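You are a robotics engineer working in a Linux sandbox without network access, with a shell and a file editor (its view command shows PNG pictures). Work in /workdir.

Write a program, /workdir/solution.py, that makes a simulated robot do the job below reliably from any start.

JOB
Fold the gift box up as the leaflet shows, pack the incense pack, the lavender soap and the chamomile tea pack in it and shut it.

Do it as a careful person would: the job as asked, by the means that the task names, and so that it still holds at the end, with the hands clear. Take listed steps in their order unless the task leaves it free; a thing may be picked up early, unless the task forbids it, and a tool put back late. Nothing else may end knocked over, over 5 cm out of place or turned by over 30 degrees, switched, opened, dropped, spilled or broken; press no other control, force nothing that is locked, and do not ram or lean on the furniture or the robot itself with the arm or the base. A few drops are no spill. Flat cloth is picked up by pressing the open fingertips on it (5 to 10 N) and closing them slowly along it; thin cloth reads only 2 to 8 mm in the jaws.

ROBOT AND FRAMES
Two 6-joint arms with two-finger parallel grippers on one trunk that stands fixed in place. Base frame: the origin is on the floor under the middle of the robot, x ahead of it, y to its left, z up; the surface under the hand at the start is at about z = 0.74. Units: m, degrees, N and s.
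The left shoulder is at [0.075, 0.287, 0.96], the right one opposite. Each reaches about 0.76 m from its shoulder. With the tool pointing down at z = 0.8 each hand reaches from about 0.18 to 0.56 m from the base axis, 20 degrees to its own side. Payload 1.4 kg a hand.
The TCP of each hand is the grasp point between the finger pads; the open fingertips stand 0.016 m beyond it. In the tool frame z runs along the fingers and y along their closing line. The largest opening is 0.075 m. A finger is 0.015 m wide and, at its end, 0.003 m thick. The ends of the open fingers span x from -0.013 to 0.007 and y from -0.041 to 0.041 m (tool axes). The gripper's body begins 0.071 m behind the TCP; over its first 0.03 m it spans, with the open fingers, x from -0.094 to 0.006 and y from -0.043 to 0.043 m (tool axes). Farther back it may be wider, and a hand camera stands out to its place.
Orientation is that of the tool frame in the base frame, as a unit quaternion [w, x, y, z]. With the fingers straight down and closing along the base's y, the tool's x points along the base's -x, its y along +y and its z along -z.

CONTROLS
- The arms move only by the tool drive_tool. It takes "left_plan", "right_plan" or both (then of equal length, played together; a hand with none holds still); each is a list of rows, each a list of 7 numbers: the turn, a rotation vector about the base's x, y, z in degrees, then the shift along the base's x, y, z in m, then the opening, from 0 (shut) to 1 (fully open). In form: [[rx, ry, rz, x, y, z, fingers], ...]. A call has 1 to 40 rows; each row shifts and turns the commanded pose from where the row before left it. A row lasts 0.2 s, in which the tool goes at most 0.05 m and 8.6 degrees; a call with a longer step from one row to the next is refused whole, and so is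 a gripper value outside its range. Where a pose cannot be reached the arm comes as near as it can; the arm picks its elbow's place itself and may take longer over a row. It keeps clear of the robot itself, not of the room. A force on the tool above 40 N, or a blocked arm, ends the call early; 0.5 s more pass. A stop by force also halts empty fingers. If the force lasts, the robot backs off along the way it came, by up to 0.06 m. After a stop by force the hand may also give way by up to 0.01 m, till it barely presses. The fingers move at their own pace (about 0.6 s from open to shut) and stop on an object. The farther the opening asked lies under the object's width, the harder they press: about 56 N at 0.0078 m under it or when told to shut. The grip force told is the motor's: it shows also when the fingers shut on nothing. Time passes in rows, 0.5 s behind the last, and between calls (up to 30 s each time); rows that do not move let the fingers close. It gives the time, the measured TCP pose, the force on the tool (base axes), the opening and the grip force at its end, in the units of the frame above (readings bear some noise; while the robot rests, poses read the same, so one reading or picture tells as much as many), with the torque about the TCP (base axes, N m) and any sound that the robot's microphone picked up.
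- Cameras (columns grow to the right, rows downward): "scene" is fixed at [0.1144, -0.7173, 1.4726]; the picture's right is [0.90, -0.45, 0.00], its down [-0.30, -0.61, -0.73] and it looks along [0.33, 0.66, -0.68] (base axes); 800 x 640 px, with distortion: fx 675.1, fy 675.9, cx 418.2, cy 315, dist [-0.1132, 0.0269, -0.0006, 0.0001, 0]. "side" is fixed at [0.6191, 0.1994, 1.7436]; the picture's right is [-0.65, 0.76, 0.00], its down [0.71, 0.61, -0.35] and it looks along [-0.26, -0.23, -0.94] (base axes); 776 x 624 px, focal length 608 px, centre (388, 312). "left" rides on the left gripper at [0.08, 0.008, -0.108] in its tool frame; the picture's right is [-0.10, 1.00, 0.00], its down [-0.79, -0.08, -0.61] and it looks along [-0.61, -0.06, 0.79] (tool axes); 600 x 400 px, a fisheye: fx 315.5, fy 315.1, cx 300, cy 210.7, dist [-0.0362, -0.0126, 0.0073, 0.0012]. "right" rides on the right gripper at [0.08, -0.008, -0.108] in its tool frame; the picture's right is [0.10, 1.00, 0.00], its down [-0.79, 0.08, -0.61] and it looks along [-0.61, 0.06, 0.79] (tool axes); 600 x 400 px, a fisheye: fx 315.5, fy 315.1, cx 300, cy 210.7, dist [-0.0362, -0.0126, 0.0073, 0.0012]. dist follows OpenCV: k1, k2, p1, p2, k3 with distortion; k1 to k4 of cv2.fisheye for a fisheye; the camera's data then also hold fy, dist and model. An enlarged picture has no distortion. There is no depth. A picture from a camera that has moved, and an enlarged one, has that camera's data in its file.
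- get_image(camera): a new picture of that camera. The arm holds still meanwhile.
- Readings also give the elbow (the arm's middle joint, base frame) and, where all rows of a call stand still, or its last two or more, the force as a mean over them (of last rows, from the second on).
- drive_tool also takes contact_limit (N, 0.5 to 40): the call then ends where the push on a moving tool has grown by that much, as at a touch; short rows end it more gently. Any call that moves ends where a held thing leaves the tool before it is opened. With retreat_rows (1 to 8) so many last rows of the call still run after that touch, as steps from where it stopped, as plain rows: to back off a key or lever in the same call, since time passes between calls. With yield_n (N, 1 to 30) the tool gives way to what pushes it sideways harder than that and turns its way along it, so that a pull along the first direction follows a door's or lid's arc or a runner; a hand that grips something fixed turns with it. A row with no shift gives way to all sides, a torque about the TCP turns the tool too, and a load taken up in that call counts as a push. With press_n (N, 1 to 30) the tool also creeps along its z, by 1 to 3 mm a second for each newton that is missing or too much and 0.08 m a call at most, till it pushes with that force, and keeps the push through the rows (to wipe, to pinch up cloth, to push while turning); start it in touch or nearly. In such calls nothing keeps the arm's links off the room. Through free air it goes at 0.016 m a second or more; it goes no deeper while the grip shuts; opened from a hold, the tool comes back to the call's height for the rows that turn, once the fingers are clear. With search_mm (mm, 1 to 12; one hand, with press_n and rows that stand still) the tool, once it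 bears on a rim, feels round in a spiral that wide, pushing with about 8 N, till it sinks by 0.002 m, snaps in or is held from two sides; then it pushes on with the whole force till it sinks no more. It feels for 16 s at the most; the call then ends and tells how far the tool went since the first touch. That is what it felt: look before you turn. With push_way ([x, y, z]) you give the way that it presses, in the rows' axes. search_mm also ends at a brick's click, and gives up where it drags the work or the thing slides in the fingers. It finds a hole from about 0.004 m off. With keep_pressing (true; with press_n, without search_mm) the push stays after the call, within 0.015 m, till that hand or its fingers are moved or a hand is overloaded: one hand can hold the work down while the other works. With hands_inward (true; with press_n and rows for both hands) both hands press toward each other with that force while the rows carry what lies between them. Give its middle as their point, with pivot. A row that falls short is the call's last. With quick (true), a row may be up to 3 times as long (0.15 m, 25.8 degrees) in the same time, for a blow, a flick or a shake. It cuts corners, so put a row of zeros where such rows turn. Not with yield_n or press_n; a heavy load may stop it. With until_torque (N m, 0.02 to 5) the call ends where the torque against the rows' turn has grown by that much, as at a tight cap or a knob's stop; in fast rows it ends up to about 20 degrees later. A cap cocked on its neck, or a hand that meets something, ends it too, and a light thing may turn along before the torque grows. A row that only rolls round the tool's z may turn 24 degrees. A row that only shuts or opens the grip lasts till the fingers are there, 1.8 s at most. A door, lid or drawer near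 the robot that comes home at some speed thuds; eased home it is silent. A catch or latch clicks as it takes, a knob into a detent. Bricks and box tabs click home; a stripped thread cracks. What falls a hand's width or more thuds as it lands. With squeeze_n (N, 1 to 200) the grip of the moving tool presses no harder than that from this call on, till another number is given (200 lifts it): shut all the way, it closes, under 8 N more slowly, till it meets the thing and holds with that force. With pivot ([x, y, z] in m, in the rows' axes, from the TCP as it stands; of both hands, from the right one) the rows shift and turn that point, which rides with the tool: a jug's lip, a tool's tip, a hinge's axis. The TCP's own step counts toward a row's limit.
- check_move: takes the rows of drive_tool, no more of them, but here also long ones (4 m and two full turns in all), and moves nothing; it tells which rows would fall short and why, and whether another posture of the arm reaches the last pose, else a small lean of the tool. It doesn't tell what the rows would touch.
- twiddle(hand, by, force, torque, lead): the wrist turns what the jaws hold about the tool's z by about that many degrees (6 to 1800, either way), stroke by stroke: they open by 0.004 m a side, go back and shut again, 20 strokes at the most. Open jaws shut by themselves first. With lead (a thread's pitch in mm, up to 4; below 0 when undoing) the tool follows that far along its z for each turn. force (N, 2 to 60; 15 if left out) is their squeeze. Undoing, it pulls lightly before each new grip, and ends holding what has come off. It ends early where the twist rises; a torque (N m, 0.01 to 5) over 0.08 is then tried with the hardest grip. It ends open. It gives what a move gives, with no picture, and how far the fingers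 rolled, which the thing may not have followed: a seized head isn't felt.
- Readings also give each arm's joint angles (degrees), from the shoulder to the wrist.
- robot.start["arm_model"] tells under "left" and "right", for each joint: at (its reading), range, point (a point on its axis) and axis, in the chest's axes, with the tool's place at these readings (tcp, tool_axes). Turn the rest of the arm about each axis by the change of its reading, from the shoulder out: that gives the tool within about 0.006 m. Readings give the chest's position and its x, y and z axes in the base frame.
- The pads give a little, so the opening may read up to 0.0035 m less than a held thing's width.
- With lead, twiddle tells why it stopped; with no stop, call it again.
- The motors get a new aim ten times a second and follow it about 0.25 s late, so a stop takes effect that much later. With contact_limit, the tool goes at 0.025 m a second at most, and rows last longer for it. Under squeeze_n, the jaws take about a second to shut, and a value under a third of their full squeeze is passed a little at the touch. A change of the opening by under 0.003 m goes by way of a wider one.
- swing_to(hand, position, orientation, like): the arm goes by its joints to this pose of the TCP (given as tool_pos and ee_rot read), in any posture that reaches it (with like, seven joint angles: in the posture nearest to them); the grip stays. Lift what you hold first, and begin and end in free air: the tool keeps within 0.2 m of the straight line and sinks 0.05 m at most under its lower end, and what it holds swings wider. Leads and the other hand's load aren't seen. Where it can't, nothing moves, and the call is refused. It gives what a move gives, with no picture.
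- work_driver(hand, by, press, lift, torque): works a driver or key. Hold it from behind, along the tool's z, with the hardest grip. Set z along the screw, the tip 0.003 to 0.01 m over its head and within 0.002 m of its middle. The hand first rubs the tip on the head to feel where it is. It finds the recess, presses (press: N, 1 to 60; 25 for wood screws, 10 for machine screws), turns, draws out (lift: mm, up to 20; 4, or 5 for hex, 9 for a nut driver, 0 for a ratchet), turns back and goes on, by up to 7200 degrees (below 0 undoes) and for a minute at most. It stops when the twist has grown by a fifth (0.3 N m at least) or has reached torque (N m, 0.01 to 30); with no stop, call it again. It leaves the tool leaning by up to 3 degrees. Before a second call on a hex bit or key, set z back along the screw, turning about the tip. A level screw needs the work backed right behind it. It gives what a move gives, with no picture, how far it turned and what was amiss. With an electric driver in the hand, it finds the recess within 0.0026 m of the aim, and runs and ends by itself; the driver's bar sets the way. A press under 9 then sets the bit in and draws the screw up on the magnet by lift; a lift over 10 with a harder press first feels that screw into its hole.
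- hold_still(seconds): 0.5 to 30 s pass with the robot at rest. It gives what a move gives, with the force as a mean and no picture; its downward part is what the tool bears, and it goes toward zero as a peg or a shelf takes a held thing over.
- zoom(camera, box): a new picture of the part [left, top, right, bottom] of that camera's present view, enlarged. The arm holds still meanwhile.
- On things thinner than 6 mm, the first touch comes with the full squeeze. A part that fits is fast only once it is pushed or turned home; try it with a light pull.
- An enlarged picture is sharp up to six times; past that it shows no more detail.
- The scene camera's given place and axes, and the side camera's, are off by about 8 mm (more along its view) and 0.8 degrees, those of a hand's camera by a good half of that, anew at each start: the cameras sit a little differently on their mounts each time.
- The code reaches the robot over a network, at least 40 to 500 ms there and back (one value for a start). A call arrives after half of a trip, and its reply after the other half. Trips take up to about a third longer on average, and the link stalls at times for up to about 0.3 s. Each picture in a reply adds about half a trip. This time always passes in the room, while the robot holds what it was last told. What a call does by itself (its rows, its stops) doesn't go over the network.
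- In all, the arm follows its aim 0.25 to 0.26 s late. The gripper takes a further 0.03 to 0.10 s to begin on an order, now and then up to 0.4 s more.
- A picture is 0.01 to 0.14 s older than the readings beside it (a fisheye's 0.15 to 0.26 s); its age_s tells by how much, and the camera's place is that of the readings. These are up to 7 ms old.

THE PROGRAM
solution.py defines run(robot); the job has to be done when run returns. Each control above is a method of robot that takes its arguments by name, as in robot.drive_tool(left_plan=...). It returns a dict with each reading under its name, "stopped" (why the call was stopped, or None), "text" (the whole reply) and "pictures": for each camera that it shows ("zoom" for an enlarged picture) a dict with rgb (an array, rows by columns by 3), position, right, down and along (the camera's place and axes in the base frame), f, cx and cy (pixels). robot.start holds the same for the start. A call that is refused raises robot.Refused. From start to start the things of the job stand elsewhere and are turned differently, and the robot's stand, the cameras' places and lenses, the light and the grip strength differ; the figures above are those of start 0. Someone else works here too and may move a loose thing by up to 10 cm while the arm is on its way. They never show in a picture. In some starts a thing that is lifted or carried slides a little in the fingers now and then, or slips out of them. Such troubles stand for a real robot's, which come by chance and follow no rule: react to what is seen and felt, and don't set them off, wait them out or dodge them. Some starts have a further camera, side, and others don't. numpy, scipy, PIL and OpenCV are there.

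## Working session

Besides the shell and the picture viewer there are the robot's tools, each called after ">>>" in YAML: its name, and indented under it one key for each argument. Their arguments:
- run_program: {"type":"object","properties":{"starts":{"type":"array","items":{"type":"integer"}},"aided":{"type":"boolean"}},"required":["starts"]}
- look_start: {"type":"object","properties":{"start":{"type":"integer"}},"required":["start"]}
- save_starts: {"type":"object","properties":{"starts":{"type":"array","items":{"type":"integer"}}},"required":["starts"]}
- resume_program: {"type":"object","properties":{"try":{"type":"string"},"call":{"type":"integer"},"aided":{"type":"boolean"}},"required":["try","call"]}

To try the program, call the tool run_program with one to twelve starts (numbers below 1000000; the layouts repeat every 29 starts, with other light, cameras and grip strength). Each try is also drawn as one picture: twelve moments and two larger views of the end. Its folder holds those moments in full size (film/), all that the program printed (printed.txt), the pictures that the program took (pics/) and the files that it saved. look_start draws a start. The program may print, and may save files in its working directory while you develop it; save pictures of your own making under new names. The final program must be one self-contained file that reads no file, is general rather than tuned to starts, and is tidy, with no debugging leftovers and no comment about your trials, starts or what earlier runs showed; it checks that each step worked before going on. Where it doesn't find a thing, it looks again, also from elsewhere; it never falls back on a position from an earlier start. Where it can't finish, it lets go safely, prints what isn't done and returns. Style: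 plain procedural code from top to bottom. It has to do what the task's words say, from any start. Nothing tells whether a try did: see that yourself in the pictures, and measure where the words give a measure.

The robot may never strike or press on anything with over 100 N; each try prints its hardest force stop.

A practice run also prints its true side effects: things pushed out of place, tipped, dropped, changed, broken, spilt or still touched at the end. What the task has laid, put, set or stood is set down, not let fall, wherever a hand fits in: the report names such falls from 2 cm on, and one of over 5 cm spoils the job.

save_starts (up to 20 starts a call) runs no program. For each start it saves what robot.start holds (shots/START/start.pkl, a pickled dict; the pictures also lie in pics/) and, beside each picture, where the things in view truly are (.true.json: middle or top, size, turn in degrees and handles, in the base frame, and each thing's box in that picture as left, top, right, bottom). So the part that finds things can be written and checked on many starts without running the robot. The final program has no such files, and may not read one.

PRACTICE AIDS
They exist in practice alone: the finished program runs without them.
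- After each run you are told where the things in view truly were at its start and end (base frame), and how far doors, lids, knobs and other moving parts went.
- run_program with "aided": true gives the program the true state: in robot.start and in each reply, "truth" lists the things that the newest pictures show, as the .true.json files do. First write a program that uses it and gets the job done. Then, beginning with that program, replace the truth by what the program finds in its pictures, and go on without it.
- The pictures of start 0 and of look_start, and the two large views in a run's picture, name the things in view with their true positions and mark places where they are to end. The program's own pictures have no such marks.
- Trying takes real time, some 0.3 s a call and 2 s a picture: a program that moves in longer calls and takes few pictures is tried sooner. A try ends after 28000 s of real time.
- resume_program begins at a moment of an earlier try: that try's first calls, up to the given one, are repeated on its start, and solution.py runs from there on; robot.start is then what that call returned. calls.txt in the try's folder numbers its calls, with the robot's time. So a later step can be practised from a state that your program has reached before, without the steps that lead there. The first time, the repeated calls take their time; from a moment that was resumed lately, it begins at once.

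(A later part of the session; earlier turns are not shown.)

```bash
cd /workdir; cat fin/4_box.py | sed -n 1,340p
```

```text
# ---------------------------------------------------------------- getting hold of the blank

# Where the box lies (x, y, turn) while its sides and its ears are folded.
SIDE_PLACES = {1: (341, -91, 15), -1: (385, -92, -4)}
EAR_PLACE = (381, -105, 11)


def place_box(x, y, yaw):
    """Moves the box frame, so that a hand which holds the box takes it along with its next move."""
    box.origin, box.axes = np.array([x, y, TABLE], float), turn(yaw * Z)


def flat_spot(hand, y, limits, shift=np.zeros(3), twist=0):
    """The pose (box frame) in which this hand touches the blank at this Y, where the arm will be most at ease once the
    blank has been shifted and twisted by so much."""
    x = np.clip(345 - (box.origin + box.axes @ (turn(twist * Z) @ (y * Y) + shift))[0], *limits)
    return tip_at([x, y, 0], box.axes.T @ aim(180 - 30 * SIDE[hand], -8))


def calibrate(hand):
    """Measures over the flat blank how the camera sits on this hand, and how the hand lies off its readings."""
    arm, y = arms[hand], 160 if hand == 'left' else -45
    travel(hand, shifted(flat_spot(hand, y, (-55, 20)), 90 * Z, 75))
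    look(hand, slack=ANYWHERE, moved=True)
    spot = shifted(flat_spot(hand, y, (-55, 20)), 45 * Z, 75)
    go(hand, spot, linger=3)
    arm.mount = calibrate_mount(picture(hand), arm.mount, arm.read.grip)
    seen, read = [], []
    for outward in (-30, 130):
        go(hand, shifted(spot, box.axes.T @ [0, outward * SIDE[hand], 45]), linger=3)
        look(hand, moved=True, least=50)
        seen.append(measured(hand))
        read.append(arm.read)
    seen_way, read_way = seen[1].p - seen[0].p, read[1].p - read[0].p
    tilt = turn((heading(read_way) - heading(seen_way)) * Z) @ seen[0].R @ read[0].R.T
    link.note('bias', hand, turn_of(tilt), [round(TABLE + a.p[2] - b.p[2], 1) for a, b in zip(seen, read)], round(norm(seen_way) - norm(read_way), 1))  #D
    check(abs(norm(seen_way) - norm(read_way)) < 10 and norm(turn_of(tilt)) < 10, 'the blank has moved meanwhile')
    arm.bias = ((TABLE + seen[0].p[2] - read[0].p[2]) * Z, tilt)
    look(hand, moved=True)
    travel(hand, rest_pose(hand))


def find_blank():
    """Finds the blank, calibrates both hands over it, and finds the things to pack."""
    find_box(survey(), (0, 180), 60)
    if box.axes[0, 0] < 0:
        take_stock(-link.mirror)
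        find_box(survey(), (0,), 60)
    for hand in SIDE:
        calibrate(hand)
    find_items(survey())


# Points on the blank's edge behind which a finger can hook (also at the opposite X), and the way in which it then pushes.
HOOKS = {'left': (((77, 303, 0), -X), ((127.5, 230, 0), -X), ((0, 324, 0), -Y), ((108, 269, 0), (-0.35, -0.94, 0))),
         'right': (((88, -165, 0), -X), ((0, -183.3, 0), Y))}


def hooked_way(hand, shift, twist):
    """The first and last pose of a finger that pushes this hand's end of the blank by an edge, if there is one. The
    finger trails behind the hand, or it would dig into the cloth."""
    hooks = HOOKS[hand] if hand == 'left' or box.angles['front'] < 5 else ()
    for lean, (point, push), s, turned in product((20, 32, 8), hooks, (1, -1), (0, 45, -45, 90, -90)):
        point, push = np.multiply([point, push], [s, 1, 1])
        step = turn(twist * Z) @ point + shift - point
        R = turn(lean * np.cross(Z, push)) @ aim(heading(push) + turned)
        way = tip_at(point - 16 * push, R), tip_at(point + step - 4 * push, R)
        if step @ push > max(4, 0.75 * norm(step), norm(shift) / 3 + abs(twist)) and all(at_ease(hand, to_base(p)) for p in way):
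            return way


def pressed_way(hand, shift, twist):
    """The same for a finger that presses on the card, and slips on it a good deal."""
    for y in (300, 260, 215, 160) if hand == 'left' else (-160, -105, -45) if box.angles['front'] < 5 else (-45,):
        spot = flat_spot(hand, y, (-60, 70) if box.angles['side+'] < 10 else (-15, 15), shift, twist)
        step = turn(twist * Z) @ spot.p + shift - spot.p
        way = spot, shifted(spot, step + min(14, 2 * norm(step)) * unit(step))
        if all(at_ease(hand, to_base(pose)) for pose in way):
            break
    return way


def drag_stroke(shift, twist, by_edge):
    ways = {hand: way for hand in SIDE if by_edge and (way := hooked_way(hand, shift, twist))}
    ways = ways or {hand: pressed_way(hand, shift, twist) for hand in SIDE}
    link.note('drag', shift[:2], round(twist), [(h[0], _v(tip_of(way[0])), round(heading(way[0].R[:, 0])), _v(way[0].R[:, 2] * 10)) for h, way in ways.items()])  #D
    move(**{hand: [shifted(start, 80 * Z), shifted(start, 12 * Z)] for hand, (start, _) in ways.items()}, spin=8)
    for stage, speed in ((0, 8), (1, 10)):
        move(**{hand: [shifted(way[stage], -(1 + sink(hand, way[stage].p, 4)) * Z)] for hand, way in ways.items()}, speed=speed)
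        [dev_state(f'  s{stage}', hand) for hand in ways]  #D
    lags = {hand: (tip_of(end) - tip_of(measured(hand))) * [1, 1, 0] for hand, (_, end) in ways.items()}
    move(**{hand: [shifted(commanded(hand), 0.8 * lag)] for hand, lag in lags.items()}, speed=6)
    [dev_state(f'  s2 {_v(tip_of(ways[hand][1]))}', hand) for hand in ways]  #D
    box.origin, box.axes = box.origin + box.axes @ shift, box.axes @ turn(twist * Z)
    move(**{hand: [shifted(measured(hand), up * Z, 0) for up in (5, 80)] for hand in ways}, speed=15)


def drag_box(x, y, yaw, near, judge='right'):
    """Slides the blank to this place with both hands, stroke by stroke, till the `judge` hand finds it near enough.
    After a stroke that has gained little, the fingers try the other way: on the card instead of at its edge, or back."""
    def still_to_go():
        return box.axes.T @ ([x, y, TABLE] - box.origin), turn_of(turn(yaw * Z) @ box.axes.T)[2]

    def miss():
        return max(norm(still_to_go()[0]), abs(still_to_go()[1]) / 0.4)
    if miss() < near and not link.attempt:
        return
    by_edge, before = True, np.inf
    for stroke in range(12):
        for hand in sorted(SIDE, key=lambda hand: hand != judge):
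            lookout = shifted(flat_spot(hand, 185 if hand == 'left' else -115, (-40, 15)), 95 * Z)
            (go if stroke else travel)(hand, lookout)
            look(hand, slack=ANYWHERE if hand == judge else (15, 4), moved=hand == judge)
            if miss() < 9 + 1.5 * stroke:
                return
        shift, twist = still_to_go()
        share = 1 / max(1, norm(shift) / 80, abs(twist) / 18)
        rest = norm(shift) + 3 * abs(twist)
        by_edge, before = by_edge == (rest < max(0.85 * before, before - 15)), rest
        drag_stroke(share * shift, share * twist, by_edge)
    raise Mishap('the blank does not slide to its place')


def holder_axes(hand):
    return aim(180, -15, -25 * SIDE[hand])


def bear_down(hand, force):
    """Makes a hand that touches something press on it with about this force."""
    for _ in range(2):
        lack = min(28, sink(hand, measured(hand).p, force)) - (measured(hand).p - commanded(hand).p)[2]
        dev_state(f'bear {lack:.0f}', hand)  #D
        if lack > 2:
            nudge(hand, -lack * Z, speed=6)


def hold_down(hand, x, y, force):
    go(hand, tip_at([x, y, 70], holder_axes(hand)), tip_at([x, y, 12], holder_axes(hand)), speed=25)
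    go(hand, tip_at([x, y, 4 - min(28, sink(hand, [x, y, 0], force))], holder_axes(hand)), speed=8)
    bear_down(hand, force)


def lift_off(hand):
    go(hand, *(Pose(measured(hand).p + up * Z, holder_axes(hand), 0) for up in (5, 80)), speed=15)


def check_card(hand, complaint):
    check(1 < arms[hand].read.grip < 5, complaint)


def pinch_card(hand, name):
    jaws(hand, 0)
    check_card(hand, f'the fingers missed the panel {name}')


def overbend(hand, name, poses, seconds, kept, **pace):
    """Card keeps about 0.6 of the angle at which it is held for some seconds, so every crease is overbent. The angle
    that it will have `kept` is noted pose by pose, in case the panel slides out of the fingers on the way."""
    for pose, angle in zip(poses, np.linspace(box.angles[name], 0.85 * kept, len(poses))):
        go(hand, pose, linger=0, **pace)
        check_card(hand, f'the panel {name} slid out of the fingers')
        box.angles[name] = angle
    wait(seconds)
    box.angles[name] = kept
    dev_state('dwell', hand)  #D
    check_card(hand, f'the panel {name} slid out of the fingers')


# ---------------------------------------------------------------- leaflet, step 2: the sides

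def pinch_ear(s):
    """The flat blank's only handle: the right hand grips a front ear from edge to edge, one finger in the cut beside it."""
    def pose(dx, dy, height):
        return tip_at([s * (92.9 + dx), -139.2 + dy, height], aim(90 - 5 * s), 43, -s)

    def touch(dx, dy):
        """Sets the fingers down, and gives the height at which the arm reads the inner one."""
        settle('right', pose(dx, dy, clear + 3.5), 0.7)
        look('right', slack=(4, 2), least=35)
        settle('right', pose(dx, dy, clear), 0.5)
        nudge('right', -(clear + depth) * Z, speed=4, linger=2)
        dev_state('down', 'right')  #D
        read = arms['right'].read
        return (tip_of(read) - s * 21.5 * read.R[:, 1])[2]
    go('right', pose(0, 0, 60), pose(5, -8, 24), linger=2)
    look('right', slack=(12, 4), moved=True)
    clear, depth = 4.5 + box.angles[named('side', s)] / 8, 1 + sink('right', pose(0, 0, 0).p, 3)
    table = touch(4, -13)
    for dx, dy in ((0, 1.3), (0, 0), (-1, -0.7), (1, -0.7), (0, -1.5), (-2, -1.2), (2, -1.2)):
        nudge('right', (clear + depth + 6.5) * Z, speed=6)
        height = touch(dx, dy) - table
        link.note('height', round(height, 2))  #D
        if height < 1.3:
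            return check(24 < jaws('right', 0) < 36, 'the ear slid out of the fingers')
    raise Mishap('the fingers find no hold on the ear')


def on_side(s, angle, radius, grip=0, height=0):
    """The left hand astride a side that stands at this angle, its tip that far from the crease."""
    R = turn(s * (90 - angle) * Y)
    return tip_at(np.array([91.6 * s, 42, CARD / 2 + height]) + radius * R[:, 2], R @ aim(90, -35), grip)


def fold_side(s):
    """The right hand raises the side a little by its ear. The left hand takes the side over and creases it."""
    name, other, ears = named('side', s), named('side', -s), (named('ear', s), named('rear', s))
    lean, raised, folding, end = (68, 52, (365, -100, 11), SIDE_PLACES[-1]) if s > 0 else (75, 50, (350, -100, 16), EAR_PLACE)
    ready = tip_at([10, 120, 130], aim(105, -20), 54)

    def astride(angle, radius):
        aside = 35 * s * np.sin(np.radians(lean - min(angle, lean))) / np.sin(np.radians(lean))
        return shifted(on_side(s, lean, radius, 44), aside * X)
    if link.attempt:
        travel('left', ready)
        look('left', {name: 6, **dict.fromkeys(ears, 4)}, (12, 4), guesses=[{name: angle} for angle in (0, 25, 55, 85)])
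        if box.angles[name] < 10:
            box.angles[name] = 0
    drag_box(*SIDE_PLACES[s], near=0 if s > 0 else 20, judge='left')
    go('left', ready)
    by_ear = box.angles[name] < 42
    if by_ear:
        go('right', tip_at([50 * s, -150, 110], aim(120), 60))
        pinch_ear(s)
        held, start = commanded('right'), box.angles[name]
        hinge = tip_of(held) - s * 21.5 * held.R[:, 1] + Z
        go('right', *(swung(held, hinge, -s * angle * Y) for angle in np.linspace(0, raised - start, 4)[1:]), spin=4)
        box.angles[name] = raised
        check(arms['right'].read.grip > 24, 'the ear slid out of the fingers')
    go('left', shifted(astride(box.angles[name], 62), [-20 * s, 10, 15]), astride(box.angles[name], 58), speed=25)
    look('left', {other: 2, name: 6}, (10, 4))
    angle = box.angles[name]
    check(angle > 40, 'the side did not rise')
    settle('left', astride(angle, 50), 2, rounds=1)
    nudge('left', astride(angle, 20).p - measured('left').p, speed=12)
    settle('left', astride(angle, 20), 2.5, rounds=2)
    jaws('left', 0)
    if by_ear:
        jaws('right', 41)
        off = commanded('right')
        go('right', shifted(off, [0, -15, 18]), shifted(off, [0, -35, 25]), tip_at([100 * s, -190, 70], aim(90, 0, 30 * s), 50),
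           tip_at([-60, -230, 110], aim(120), 60))
    check_card('left', 'the fingers missed the side')
    box.origin = box.origin + box.axes @ (astride(angle, 20).p - on_side(s, lean, 20).p)
    box.angles[name] = lean
    look('left', {name: 3}, (6, 3), moved=True)
    radius = np.clip(norm((tip_of(measured('left')) - [91.6 * s, 0, CARD / 2])[::2]), 14, 32)
    go('left', on_side(s, 90, radius, height=3), linger=0)
    place_box(*folding)
    press = -sink('left', 90 * s * X, 3)
    go('left', on_side(s, 90, radius, height=3), speed=12, spin=3)
    overbend('left', name, [on_side(s, angle, radius, height=press) for angle in np.linspace(90, 150, 7)], 10, 85, spin=5)
    box.angles.update(dict.fromkeys(ears, -13))
    go('left', *(on_side(s, angle, radius, height=press / 2) for angle in (134, 119, 103, 88)), on_side(s, 88, radius, height=3),
       spin=6, linger=0)
    place_box(*end)
    go('left', on_side(s, 88, radius, height=3), on_side(s, 88, radius, height=-1), speed=12, spin=3)
    jaws('left', 40)
    go('left', on_side(s, 90, 75, 40), speed=12, spin=3)
    look('left', {other: 2, name: 5}, (12, 4), moved=True)
    check(box.angles[name] > 74, 'the side sprang back')


# ---------------------------------------------------------------- leaflet, step 3: the four ears

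def on_ear(name, angle, away, grip=0, height=29, skew=0):
    """A hand astride an ear from above, its camera toward the ear's free end or `away` from it."""
    s, end = (1 if name[-1] == '+' else -1), (1 if name.startswith('rear') else -1)
    direction = end * (90 + s * angle)
    point = np.array([92.6 * s, 78.3 * end, height + (0 if away else 2)]) + (31 if away else 43) * turn(direction * Z)[:, 0]
    return tip_at(point, aim(direction + 180 * away + s * end * skew, 0 if away else (29 - height) / 4), grip)


def fold_ear(hand, name, away, skew, entry):
    def pose(angle, height):
        return on_ear(name, angle, away, 56 if link.attempt else 40, height, skew)
    go(hand, entry, pose(box.angles[name], 75), pose(box.angles[name], 60), spin=8)
    look(hand, {'side+': 2, 'side-': 2, name: 5})
    start = box.angles[name]
    go(hand, pose(start, 58), pose(start, 29), speed=15)
    pinch_card(hand, name)
    overbend(hand, name, [on_ear(name, angle, away) for angle in np.linspace(start + skew, 149, 9)], 8, 88)
    go(hand, *(on_ear(name, angle, away) for angle in (128, 106, 85)), linger=0)
    jaws(hand, 24)
    go(hand, on_ear(name, 85, away, 24, 70))


def fold_ears():
    drag_box(*EAR_PLACE, near=20)
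    if min(box.angles[name] for name in ('ear+', 'ear-', 'rear-')) < 80:
        go('left', tip_at([0, 150, 120], aim(135, -15), 60), tip_at([55, 240, 80], holder_axes('left'), 60))
        hold_down('left', 55, 240, 7)
        for name, away, skew, entry in (('ear+', False, 0, tip_at([60, -130, 100], aim(200), 40)),
                                        ('ear-', True, 15, tip_at([0, -110, 90], aim(170), 40)),
                                        ('rear-', True, 0, tip_at([-70, 40, 90], aim(250), 40))):
            if box.angles[name] < 80:
                fold_ear('right', name, away, skew, entry)
    go('right', tip_at([-20, -60, 100], aim(180), 40), tip_at([0, -140, 80], holder_axes('right')))
    hold_down('right', 0, -150, 7)
    if measured('left').p[2] < 60:
        lift_off('left')
    if box.angles['rear+'] < 80:
        fold_ear('left', 'rear+', False, 0, tip_at([70, 150, 90], aim(120), 40))
    lift_off('right')
    go('left', tip_at([40, 130, 130], aim(150), 40), rest_pose('left'))


# ---------------------------------------------------------------- leaflet, steps 4 and 5: the front wall

ROLLED = {'front': 90, 'top': 82, 'inner': 98, 'side+': 88, 'side-': 88}
HALF_ROLLED = {'front': 50, 'top': 55, 'inner': 60}
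WALL_STATES = ({'front': 0, 'top': 0, 'inner': 0}, {'front': 25, 'top': 0, 'inner': 0}, {'front': 48, 'top': 25, 'inner': 8}, HALF_ROLLED, ROLLED)


def look_over_wall(guesses=()):
    travel('right', tip_at([-50, -80, 130], aim(180, -15), 40))
    look('right', slack=ANYWHERE, moved=True, guesses=guesses)


def look_at_front():
    go('right', tip_at([0, -130, 130], aim(150), 40), tip_at([-70, -150, 120], aim(180, -25, 15), 60))
    look('right', {'front': 5, 'top': 5 if link.attempt else 0.5}, (12, 4), moved=True, guesses=WALL_STATES if link.attempt else ())


def start_front_crease():
    """Tips the box forward by a side, so that the table bends the front wall up enough for a finger to get under it."""
    def pose(tilt, grip=0, height=24, press=0):
        return shifted(swung(tip_at([92.3, -42, height], aim(90, -25), grip), -81.5 * Y, tilt * X), -press * Z)
    go('left', rest_pose('left'))
    go('right', tip_at([60, -80, 110], aim(130), 40), pose(0, 40, 62))
    look('right', {'side+': 2, 'side-': 2}, moved=True)
    go('right', pose(0, 40, 58), pose(0, 40), speed=15)
    pinch_card('right', 'side+')
    go('right', *(pose(tilt, press=3) for tilt in np.linspace(0, 55, 6)), spin=4, linger=2)
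    box.angles['front'] = 24
    wait(5)
    go('right', *(pose(tilt) for tilt in np.linspace(55, 0, 6)), spin=4)
    jaws('right', 40)
    go('right', pose(0, 40, 70))
```

```bash
cd /workdir; cat fin/4_box.py | sed -n 341,670p
```

```text
def on_wall(height, grip, roll=0, inward=0):
    return tip_at([0, inward - 78.3, height], aim(180, -10, roll), grip)


def push_inner_wall():
    """One finger pushes the wall up and its inner half over the ears."""
    def pose(front, top, inner, radius, slope, grip, gap, lead=0):
        R, t = panel_frames({'front': front, 'top': top, 'inner': inner})['inner']
        return tip_at(R @ [0, -136.5 - radius, -CARD / 2 - gap] + t + lead * Y, aim(180, -10, 90 - slope), grip, 1)
    start = box.angles['front']
    go('right', tip_at([0, -225, 70], aim(180, -10, 35)), shifted(pose(start, 0, 0, 28, 55, 0, 18), -35 * Y),
       pose(start, 0, 0, 28, 55, 0, 14), speed=20)
    for stage in ((40, 5, 5, 26, 55, 0, 2, 3), (60, 12, 8, 26, 58, 10, 2, 6), (78, 15, 10, 28, 62, 35, 2, 9), (90, 30, 12, 30, 65, 50, 2, 12),
                  (90, 50, 25, 32, 65, 54, 0, 10), (90, 65, 45, 35, 68, 54, -2, 6), (90, 75, 62, 38, 72, 48, -4, 2)):
        go('right', pose(*stage), speed=10, jolts=1)


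def guide_inner_wall():
    """The same for a wall that is bent over from before, and would only curl up: the other finger props it meanwhile."""
    way = [tip_at([0, y, z], aim(180, -10 - roll / 5, roll), grip, 1) for y, z, roll, grip in (
        (-170, 115, 40, 62), (-145, 78, 60, 62), (-109, 76, 60, 62), (-79, 82, 60, 62), (-46, 83, 58, 60),
        (-41, 64, 38, 46), (-38, 50, 18, 42), (-42, 36, 6, 38), (-49, 22, 3, 32))]
    go('right', *way[:2], speed=20)
    for pose in way[2:]:
        go('right', pose, speed=10, spin=5, jolts=1)


def roll_front_wall():
    """While the left hand holds the box down, the right one rolls the wall over the ears and presses its halves together."""
    go('left', tip_at([0, 60, 120], holder_axes('left')))
    hold_down('left', 0, 25, 9)
    look('right', slack=(4, 2))
    link.clicks = 0
    if box.angles['front'] + box.angles['top'] < 60:
        push_inner_wall()
    else:
        guide_inner_wall()
    box.angles.update(HALF_ROLLED)
    go('right', on_wall(4, 34, 10, 4), on_wall(-6, 30, 3, 2), speed=5, spin=4, jolts=1)
    dev_state('low', 'right')  #D
    lift_off('left')
    go('left', tip_at([0, 200, 150], holder_axes('left')))
    go('right', on_wall(2, 30), on_wall(3, 14), speed=6, spin=4, linger=0, jolts=1)
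    if not (7 < jaws('right', 0) < 12 and tip_of(measured('right'))[2] < 17):
        jaws('right', 70)
        raise Mishap('the inner wall did not come down')
    box.angles.update(ROLLED)
    jaws('right', 13)
    stroke_inner_wall()


def stroke_inner_wall():
    """Presses the wall's halves together, and lets the pads slide down them, which takes the tabs into their slots."""
    if link.clicks < 2:
        go('right', on_wall(15, 13), speed=8)
        jaws('right', 0)
        jaws('right', 0, 9)
        nudge('right', -(8 + sink('right', -78 * Y, 17)) * Z, speed=4, linger=2)
        dev_state('stroke', 'right')  #D
        if link.clicks < 2:
            jaws('right', 0, 4)
        else:
            go('right', shifted(measured('right'), -2 * Z, 0), speed=8)
        jaws('right', 13)
    go('right', on_wall(12, 24), on_wall(72, 24), speed=15)


def seat_tabs():
    """Presses on the wall's top until both tabs have clicked home."""
    for force in (10, 18):
        if link.clicks < 2:
            go('right', tip_at([0, -76, 75], aim(90), 30), spin=8)
            look('right', moved=True)
            settle('right', tip_at([0, -76, 62], aim(90)), 1.5, rounds=2)
            above = commanded('right')
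            nudge('right', -(10 + sink('right', -76 * Y, force)) * Z, speed=6, linger=2)
            dev_state('seat', 'right')  #D
            go('right', shifted(above, 15 * Z))


def fold_front_wall():
    if link.attempt:
        look_over_wall(WALL_STATES)
    if box.angles['front'] < 80:
        drag_box(*EAR_PLACE, near=25)
        look_at_front()
    if box.angles['front'] < 15:
        start_front_crease()
        look_at_front()
        check(box.angles['front'] > 15, 'the front wall did not rise')
    if box.angles['front'] < 80:
        roll_front_wall()
    elif link.clicks < 2:
        go('right', on_wall(75, 30), on_wall(15, 30), speed=15)
        stroke_inner_wall()
    seat_tabs()
    check(link.clicks >= 2 or link.attempt > 2, 'the tabs did not click home')
    go('left', rest_pose('left'))


# ---------------------------------------------------------------- leaflet, steps 6 and 7: back wall, wings and flap

def wall_grip(tilt=0):
    return shifted(swung(tip_at([0, -78.3, 18], aim(180, -25)), 81.5 * Y, -tilt * X), -2 * Z)


def holds_wall():
    return arms['right'].command.grip == 0 and 7 < arms['right'].read.grip < 12


def grip_wall(grip):
    go('right', shifted(grip, 55 * Z, 30))
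    go('right', shifted(grip, 0, 30), speed=15)
    jaws('right', 0, 28)
    check(holds_wall(), 'the fingers missed the front wall')


def slide_box(x, y, yaw):
    held = commanded('right')
    place_box(x, y, yaw)
    go('right', shifted(held, Z), held, speed=10, spin=3)


def carry_box(x, y, yaw):
    """The right hand slides the box to this place by its front wall, and keeps hold of it. Close to the robot's
    stand only an upright hand fits in."""
    if not holds_wall():
        look_over_wall()
        if not at_ease('right', to_base(wall_grip())):
            grip_wall(tip_at([28, -78.3, 20], aim(180, 4)))
            slide_box(x, y, yaw)
            release_wall()
            look_over_wall()
        grip_wall(wall_grip())
    slide_box(x, y, yaw)


def release_wall():
    jaws('right', 14)
    jaws('right', 30)
    nudge('right', 60 * Z)


def behind_lid(back, lid, y, gap=3):
    """The shut left hand on the outside of the lid, at the blank's Y."""
    R, t = panel_frames({'back': back, 'lid': lid})['lid']
    return tip_at(R @ [0, y, -CARD / 2 - gap] + t, aim(180, -10, -35))


def lid_guesses(steps):
    return [{'back': box.angles['back'] + step} for step in steps]


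def look_at_lid(steps=(-12, 12)):
    travel('left', tip_at([-60, 230, 220], aim(180, -25, -20), 60))
    look('left', {'back': 5, 'lid': 3}, (12, 4), guesses=lid_guesses(steps))


def get_behind_lid(y):
    back, lid = box.angles['back'], box.angles['lid']
    ready = behind_lid(back, lid, y, 25)
    go('left', Pose(np.r_[0, ready.p[1] + 55, 230], ready.R, 0), shifted(ready, 55 * Y), behind_lid(back, lid, y, 20))


def raise_back_wall():
    """Tips the box backward, so that the table starts the crease, and then pushes the lid up and over."""
    carry_box(388, -118, 7)
    if link.attempt:
        look_at_lid((-20, 20, 40))
    if box.angles['back'] < 12:
        go('left', rest_pose('left'))
        go('right', *(wall_grip(tilt) for tilt in np.linspace(0, 50, 5)), spin=4)
        box.angles['back'] = 17
        wait(6)
        go('right', *(wall_grip(tilt) for tilt in np.linspace(50, 0, 5)), spin=4)
        check(holds_wall(), 'the front wall slid out of the fingers')
        look_at_lid((-10, 8))
        check(box.angles['back'] > 10, 'the back wall did not rise')
    get_behind_lid(300)
    stages = [stage for stage in ((35, 3), (55, 6), (75, 12), (88, 22), (90, 38)) if stage[0] > box.angles['back']]
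    go('left', *(behind_lid(*stage, 300) for stage in stages), speed=15)
    box.angles.update(back=44, lid=16)
    wait(9)
    go('left', behind_lid(75, 25, 300), behind_lid(55, 15, 300), shifted(behind_lid(55, 15, 300), [0, 60, 15]), speed=20)


def astride_panel(name, point, direction, up, angles, grip=0):
    """A hand that grips a panel at this point of the blank, its fingers along `direction` in the panel's plane."""
    z, y = turn(direction * Z)[:, 0], up * Z
    R, t = panel_frames({**box.angles, **angles})[name]
    return tip_at(R @ [*point, 0] + t, R @ np.array([np.cross(y, z), y, z]).T, grip)


def lid_still_up():
    if box.angles['back'] < 25:
        box.angles['lid'] = min(box.angles['lid'], 20)
        raise_back_wall()


def fold_wing(s):
    name = named('wing', s)

    def pose(angle, grip=0):
        return astride_panel(name, (118 * s, 244), -98 if s > 0 else -86, -s, {name: angle}, grip)
    carry_box(*((385, -120, 15) if s > 0 else (400, -125, 15)))
    if link.attempt:
        look_at_lid()
        lid_still_up()
        travel('left', backed(pose(0, 58), 75))
    go('left', backed(pose(0, 58), 62), backed(pose(0, 58), 45), spin=8)
    look('left', {'back': 4, 'lid': 2, name: 0.5}, (10, 3), guesses=lid_guesses((-8, 8)))
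    start = box.angles[name]
    go('left', backed(pose(start, 58), 40), pose(start, 58), speed=15)
    settle('left', pose(start, 58), 4, rounds=1)
    pinch_card('left', name)
    overbend('left', name, [pose(angle) for angle in np.linspace(start, 157, 9)], 9, 90)
    go('left', *(pose(angle) for angle in (134, 111, 88)), linger=0)
    jaws('left', 24)
    go('left', backed(pose(88, 24), 60))
    box.angles.update(back=box.angles['back'] - 3, lid=box.angles['lid'] - 1)


def fold_flap():
    """The flap is creased less than the wings, so that it will press on the front wall and keep the lid shut."""
    def pose(back, lid, flap, grip=0):
        return astride_panel('flap', (0, 302), -50, -1, {'back': back, 'lid': lid, 'flap': flap}, grip)
    carry_box(372, -115, 0)
    if link.attempt:
        look_at_lid()
        lid_still_up()
    ready = backed(pose(box.angles['back'], box.angles['lid'], 0, 70), 55)
    lookout = shifted(ready, -(45 + 12 * link.attempt) * ready.R[:, 1])
    if link.attempt:
        travel('left', lookout)
    go('left', lookout, spin=8)
    look('left', {'back': 4, 'lid': 2, 'flap': 8 if link.attempt else 2}, (10, 3), guesses=lid_guesses((-8, 8)))
    start = np.array([box.angles[name] for name in ('back', 'lid', 'flap')])
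    go('left', backed(pose(*start, 70), 45), pose(*start, 70), speed=15)
    pinch_card('left', 'flap')
    change = [19, 6, 128] - start
    shares = ((0.25, 0.15), (0.5, 0.3), (0.75, 0.45), (1, 0.6), (1, 0.8), (1, 1))
    overbend('left', 'flap', [pose(*(start + change * [lower, lower, fold])) for lower, fold in shares], 9, 73, speed=15, spin=5)
    go('left', pose(19, 6, 109), pose(23, 8, 90), pose(29, 11, 77), speed=15, spin=5, linger=0)
    jaws('left', 24)
    go('left', backed(pose(29, 11, 77, 24), 50), speed=15)
    box.angles.update(back=23, lid=16)
    travel('left', rest_pose('left'))


PACKING_PLACE = (372, -30, 12)


def at_packing_place(near):
    return max(norm(box.origin[:2] - PACKING_PLACE[:2]), 3 * abs(heading(box.axes[:, 0]) - PACKING_PLACE[2])) < near


def set_box_down():
    carry_box(*PACKING_PLACE)
    release_wall()
    look_over_wall()
    look('right', {'back': 5}, guesses=lid_guesses((-10, 10)))
    travel('right', rest_pose('right'))


# ---------------------------------------------------------------- leaflet, step 8: shutting the lid

SHUT = {'back': 89, 'lid': 92, 'flap': 87}
SPRUNG = {'back': 51, 'lid': 46, 'flap': 80}
LID_STATES = (SHUT, SPRUNG, {'back': 85, 'lid': 75}, {'back': 48, 'lid': 24}, {'back': 25, 'lid': 16})


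def shoehorn(lean, grip, depth=11):
    """The right hand astride the front wall, leaning out, so that its inner finger guides the flap in."""
    R = aim(180, -10, lean)
    return tip_at(np.array([0, -73, 53.5]) + depth * R[:, 2], R, grip, 1)


def lid_is_shut():
    travel('left', tip_at([-70, 130, 220], aim(180, -5, -20), 60))
    look('left', {'back': 4, 'lid': 4}, (15, 5), moved=True, guesses=LID_STATES)
    travel('left', rest_pose('left'))
    return box.angles['back'] + box.angles['lid'] > 173


def shut_lid():
    if link.attempt and lid_is_shut():
        return
    look_over_wall()
    if not at_packing_place(25):
        set_box_down()
        look_over_wall()
    look_at_lid()
    go('right', on_wall(75, 26), on_wall(36, 26))
    jaws('right', 0, 20)
    check(holds_wall(), 'the fingers missed the front wall')
    get_behind_lid(258)
    stages = [stage for stage in ((50, 14), (65, 16)) if sum(stage) > box.angles['back'] + box.angles['lid']]
    lid = max(22, box.angles['lid'])
    go('left', *(behind_lid(*stage, 258) for stage in stages), behind_lid(85, lid, 258), speed=15)
    go('right', shoehorn(0, 22), shoehorn(20, 22), shoehorn(40, 22), speed=10, spin=6)
    box.angles.update(SPRUNG)
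    go('left', *(behind_lid(90, angle, 252 - angle / 5) for angle in (36, 44, 52, 60) if angle > lid), speed=8)
    dev_state('60', 'left')  #D
    check(tip_of(measured('left'))[2] < 126, 'a wing has caught on a side')
    for angle, lean, grip in ((65, 28, 18), (70, 18, 14), (75, 12, 12), (82, 10, 12), (87, 10, 12)):
        move(left=[behind_lid(90, angle, 240, 0)], right=[shoehorn(lean, grip)], speed=4, spin=3, linger=2)
        dev_state(str(angle), 'left')  #D
    move(left=[behind_lid(90, 90, 240, -4)], right=[shoehorn(14, 14, 0), shoehorn(20, 16, -15)], speed=3, spin=3)
    dev_state('out', 'left')  #D
    go('right', shoehorn(30, 16, -90), speed=12)
    if tip_of(measured('left'))[2] < 78:
        go('left', behind_lid(90, 90, 245, -14), speed=5)
        bear_down('left', 7)
        wait(12)
    dev_state('press', 'left')  #D
    go('left', behind_lid(90, 90, 245, 15), speed=3)
    go('left', behind_lid(90, 90, 245, 70), shifted(behind_lid(90, 90, 245, 70), [0, 120, 80]))
    travel('right', rest_pose('right'))
    wait(5)
    box.angles.update(SHUT)
    check(lid_is_shut(), 'the lid sprang open')
```

>>> run_program:
  starts: [20,21,22,23,24,25,26,27,28,300,303,307]
  aided: false

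```text
start 20: the program ran to its end; ended at 1432 s after 688 calls; force stops 1, the hardest at 40 N; side effects: none; picture: runs/078_start20/film.png
truly, at the start (base frame, m): gift box middle [0.321, -0.186, 0.741], turned 9.0 degrees; incense pack middle [0.595, -0.372, 0.75], turned -150.0 degrees; gift box inside top [0.32, -0.184, 0.743], turned 9.0 degrees; lavender soap middle [0.536, 0.105, 0.75], turned -120.0 degrees; chamomile tea pack middle [0.446, 0.317, 0.75], turned 65.0 degrees; gift box left side middle [0.206, -0.205, 0.741], turned to 0.0 degrees (shut 90.0, open 0.0); gift box back wall middle [0.303, -0.081, 0.741], turned to -0.0 degrees (shut 90.0, open 0.0); gift box left back ear middle [0.189, -0.101, 0.741], turned to 0.0 degrees (shut 90.0, open 0.0); gift box front wall middle [0.338, -0.29, 0.741], turned to -0.0 degrees (shut 90.0, open 0.0); gift box left front ear middle [0.224, -0.311, 0.741], turned to -0.0 degrees (shut 90.0, open 0.0); gift box right side middle [0.435, -0.167, 0.741], turned to 0.0 degrees (shut 90.0, open 0.0); gift box wall top middle [0.342, -0.317, 0.741], turned to -0.0 degrees (shut 90.0, open 0.0); gift box right back ear middle [0.417, -0.063, 0.741], turned to 0.0 degrees (shut 90.0, open 0.0); gift box inner wall middle [0.347, -0.344, 0.741], turned to 0.0 degrees (shut 90.0, open 0.0); gift box lid middle [0.287, 0.018, 0.741], turned to 0.0 degrees (shut 90.0, open 0.0); gift box right front ear middle [0.452, -0.273, 0.741], turned to -0.0 degrees (shut 90.0, open 0.0)
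truly, at the end (base frame, m): gift box middle [0.38, -0.048, 0.741], turned 9.0 degrees; incense pack middle [0.37, 0.003, 0.753], turned -171.0 degrees; gift box inside top [0.38, -0.047, 0.743], turned 9.0 degrees; lavender soap middle [0.419, -0.058, 0.753], turned 98.0 degrees; chamomile tea pack middle [0.349, -0.071, 0.753], turned -81.0 degrees; gift box left front ear middle [0.331, -0.136, 0.766], turned to 89.6 degrees (shut 90.0, open 0.0); gift box wall top middle [0.393, -0.126, 0.79], turned to 81.2 degrees (shut 90.0, open 0.0); gift box front wall middle [0.394, -0.129, 0.766], turned to 89.5 degrees (shut 90.0, open 0.0); gift box inner wall middle [0.392, -0.122, 0.767], turned to 97.8 degrees (shut 90.0, open 0.0); gift box lid flap middle [0.392, -0.118, 0.764], turned to 85.2 degrees (shut 90.0, open 0.0); gift box left side middle [0.29, -0.063, 0.766], turned to 89.6 degrees (shut 90.0, open 0.0); gift box left lid wing middle [0.293, -0.058, 0.768], turned to 88.0 degrees (shut 90.0, open 0.0); gift box right front ear middle [0.454, -0.116, 0.765], turned to 89.6 degrees (shut 90.0, open 0.0); gift box lid middle [0.379, -0.042, 0.786], turned to 94.6 degrees (shut 90.0, open 0.0); gift box back wall middle [0.367, 0.033, 0.766], turned to 87.7 degrees (shut 90.0, open 0.0); gift box left back ear middle [0.304, 0.019, 0.766], turned to 89.4 degrees (shut 90.0, open 0.0)
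truly, parts that move: gift box left side turns from 90 (shut) to 0 (open) degrees: 0 at the start, 0 to 145.8 on the way, 89.6 at the end; gift box back wall turns from 90 (shut) to 0 (open) degrees: -0 at the start, -3.4 to 90.5 on the way, 87.7 at the end; gift box left back ear turns from 90 (shut) to 0 (open) degrees: 0 at the start, -22.8 to 149.4 on the way, 89.4 at the end; gift box front wall turns from 90 (shut) to 0 (open) degrees: -0 at the start, -0.9 to 90.7 on the way, 89.5 at the end; gift box left front ear turns from 90 (shut) to 0 (open) degrees: -0 at the start, -22.4 to 147.2 on the way, 89.6 at the end; gift box right side turns from 90 (shut) to 0 (open) degrees: 0 at the start, 0 to 152.5 on the way, 90 at the end; gift box wall top turns from 90 (shut) to 0 (open) degrees: -0 at the start, -0.2 to 98.1 on the way, 81.2 at the end; gift box right back ear turns from 90 (shut) to 0 (open) degrees: 0 at the start, -46.2 to 149.2 on the way, 89.4 at the end
fold the far side up: the panel side+ slid out of the fingers
fold the far side up: the arm met something
The gift box is folded, packed and shut.

start 21: the program ran to its end; ended at 1185 s after 673 calls; force stops 0; side effects: none; picture: runs/078_start21/film.png
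truly, at the start (base frame, m): gift box middle [0.376, -0.166, 0.741], turned 5.0 degrees; incense pack middle [0.49, -0.442, 0.75], turned -140.0 degrees; gift box inside top [0.375, -0.165, 0.743], turned 5.0 degrees; lavender soap middle [0.218, 0.161, 0.75], turned -43.0 degrees; chamomile tea pack middle [0.486, 0.199, 0.75], turned -113.0 degrees; gift box left lid wing middle [0.251, 0.032, 0.741], turned to 0.0 degrees (shut 90.0, open 0.0); gift box lid middle [0.357, 0.039, 0.741], turned to 0.0 degrees (shut 90.0, open 0.0); gift box left back ear middle [0.251, -0.072, 0.741], turned to 0.0 degrees (shut 90.0, open 0.0); gift box lid flap middle [0.348, 0.135, 0.741], turned to 0.0 degrees (shut 90.0, open 0.0); gift box left front ear middle [0.27, -0.284, 0.741], turned to -0.0 degrees (shut 90.0, open 0.0); gift box back wall middle [0.366, -0.061, 0.741], turned to -0.0 degrees (shut 90.0, open 0.0); gift box left side middle [0.26, -0.177, 0.741], turned to 0.0 degrees (shut 90.0, open 0.0); gift box front wall middle [0.385, -0.272, 0.741], turned to -0.0 degrees (shut 90.0, open 0.0); gift box wall top middle [0.388, -0.299, 0.741], turned to -0.0 degrees (shut 90.0, open 0.0); gift box inner wall middle [0.39, -0.326, 0.741], turned to 0.0 degrees (shut 90.0, open 0.0); gift box right lid wing middle [0.461, 0.052, 0.741], turned to 0.0 degrees (shut 90.0, open 0.0)
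truly, at the end (base frame, m): gift box middle [0.377, -0.038, 0.741], turned 11.0 degrees; incense pack middle [0.365, 0.016, 0.753], turned -169.0 degrees; gift box inside top [0.376, -0.036, 0.743], turned 11.0 degrees; lavender soap middle [0.417, -0.042, 0.753], turned -79.0 degrees; chamomile tea pack middle [0.345, -0.056, 0.753], turned 101.0 degrees; gift box left front ear middle [0.331, -0.126, 0.765], turned to 89.6 degrees (shut 90.0, open 0.0); gift box wall top middle [0.392, -0.115, 0.79], turned to 83.8 degrees (shut 90.0, open 0.0); gift box front wall middle [0.392, -0.118, 0.766], turned to 89.4 degrees (shut 90.0, open 0.0); gift box inner wall middle [0.391, -0.111, 0.767], turned to 95.3 degrees (shut 90.0, open 0.0); gift box lid flap middle [0.39, -0.106, 0.765], turned to 85.3 degrees (shut 90.0, open 0.0); gift box left side middle [0.287, -0.055, 0.766], turned to 90.2 degrees (shut 90.0, open 0.0); gift box left lid wing middle [0.29, -0.05, 0.768], turned to 88.8 degrees (shut 90.0, open 0.0); gift box lid middle [0.375, -0.031, 0.787], turned to 94.4 degrees (shut 90.0, open 0.0); gift box back wall middle [0.361, 0.044, 0.766], turned to 87.5 degrees (shut 90.0, open 0.0); gift box left back ear middle [0.298, 0.027, 0.765], turned to 89.4 degrees (shut 90.0, open 0.0); gift box right back ear middle [0.425, 0.052, 0.765], turned to 89.4 degrees (shut 90.0, open 0.0)
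truly, parts that move: gift box left lid wing turns from 90 (shut) to 0 (open) degrees: 0 at the start, 0 to 152.2 on the way, 88.8 at the end; gift box lid turns from 90 (shut) to 0 (open) degrees: 0 at the start, -1.2 to 94.7 on the way, 94.4 at the end; gift box left back ear turns from 90 (shut) to 0 (open) degrees: 0 at the start, -27.8 to 149.9 on the way, 89.4 at the end; gift box lid flap turns from 90 (shut) to 0 (open) degrees: 0 at the start, -19.7 to 123.4 on the way, 85.3 at the end; gift box left front ear turns from 90 (shut) to 0 (open) degrees: -0 at the start, -27.8 to 148.8 on the way, 89.6 at the end; gift box back wall turns from 90 (shut) to 0 (open) degrees: -0 at the start, -6.3 to 90.5 on the way, 87.5 at the end; gift box left side turns from 90 (shut) to 0 (open) degrees: 0 at the start, 0 to 148.1 on the way, 90.2 at the end; gift box front wall turns from 90 (shut) to 0 (open) degrees: -0 at the start, -1.5 to 90.8 on the way, 89.4 at the end
clear the lavender soap out of the way: it is not where it was seen
clear the lavender soap out of the way: it is not where it was seen
clear the lavender soap out of the way: the arm cannot follow its path
The gift box is folded, packed and shut.

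start 22: the program ran to its end; ended at 1082 s after 611 calls; force stops 0; side effects: none; picture: runs/078_start22/film.png
truly, at the start (base frame, m): gift box middle [0.458, -0.212, 0.741], turned 12.0 degrees; incense pack middle [0.618, -0.462, 0.75], turned -139.0 degrees; gift box inside top [0.457, -0.21, 0.743], turned 12.0 degrees; lavender soap middle [0.507, 0.185, 0.75], turned -79.0 degrees; chamomile tea pack middle [0.307, 0.206, 0.75], turned -26.0 degrees; gift box left lid wing middle [0.312, -0.028, 0.741], turned to 0.0 degrees (shut 90.0, open 0.0); gift box left side middle [0.344, -0.235, 0.741], turned to 0.0 degrees (shut 90.0, open 0.0); gift box lid flap middle [0.396, 0.084, 0.741], turned to 0.0 degrees (shut 90.0, open 0.0); gift box lid middle [0.416, -0.01, 0.741], turned to 0.0 degrees (shut 90.0, open 0.0); gift box left back ear middle [0.323, -0.132, 0.741], turned to 0.0 degrees (shut 90.0, open 0.0); gift box left front ear middle [0.366, -0.341, 0.741], turned to -0.0 degrees (shut 90.0, open 0.0); gift box back wall middle [0.436, -0.108, 0.741], turned to -0.0 degrees (shut 90.0, open 0.0); gift box front wall middle [0.479, -0.315, 0.741], turned to -0.0 degrees (shut 90.0, open 0.0); gift box wall top middle [0.485, -0.342, 0.741], turned to -0.0 degrees (shut 90.0, open 0.0); gift box inner wall middle [0.49, -0.369, 0.741], turned to 0.0 degrees (shut 90.0, open 0.0); gift box right lid wing middle [0.518, 0.015, 0.741], turned to 0.0 degrees (shut 90.0, open 0.0)
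truly, at the end (base frame, m): gift box middle [0.379, -0.041, 0.741], turned 12.0 degrees; incense pack middle [0.364, 0.012, 0.753], turned -166.0 degrees; gift box inside top [0.379, -0.04, 0.743], turned 12.0 degrees; lavender soap middle [0.419, -0.052, 0.753], turned -78.0 degrees; chamomile tea pack middle [0.35, -0.067, 0.753], turned -78.0 degrees; gift box left front ear middle [0.334, -0.131, 0.766], turned to 89.6 degrees (shut 90.0, open 0.0); gift box wall top middle [0.395, -0.118, 0.79], turned to 85.5 degrees (shut 90.0, open 0.0); gift box front wall middle [0.396, -0.121, 0.766], turned to 89.4 degrees (shut 90.0, open 0.0); gift box inner wall middle [0.395, -0.114, 0.766], turned to 93.6 degrees (shut 90.0, open 0.0); gift box lid flap middle [0.394, -0.11, 0.765], turned to 85.3 degrees (shut 90.0, open 0.0); gift box left side middle [0.289, -0.061, 0.766], turned to 89.8 degrees (shut 90.0, open 0.0); gift box left lid wing middle [0.292, -0.055, 0.768], turned to 88.0 degrees (shut 90.0, open 0.0); gift box right front ear middle [0.456, -0.105, 0.766], turned to 89.6 degrees (shut 90.0, open 0.0); gift box lid middle [0.377, -0.035, 0.787], turned to 94.4 degrees (shut 90.0, open 0.0); gift box back wall middle [0.362, 0.039, 0.766], turned to 87.5 degrees (shut 90.0, open 0.0); gift box left back ear middle [0.299, 0.022, 0.766], turned to 89.4 degrees (shut 90.0, open 0.0)
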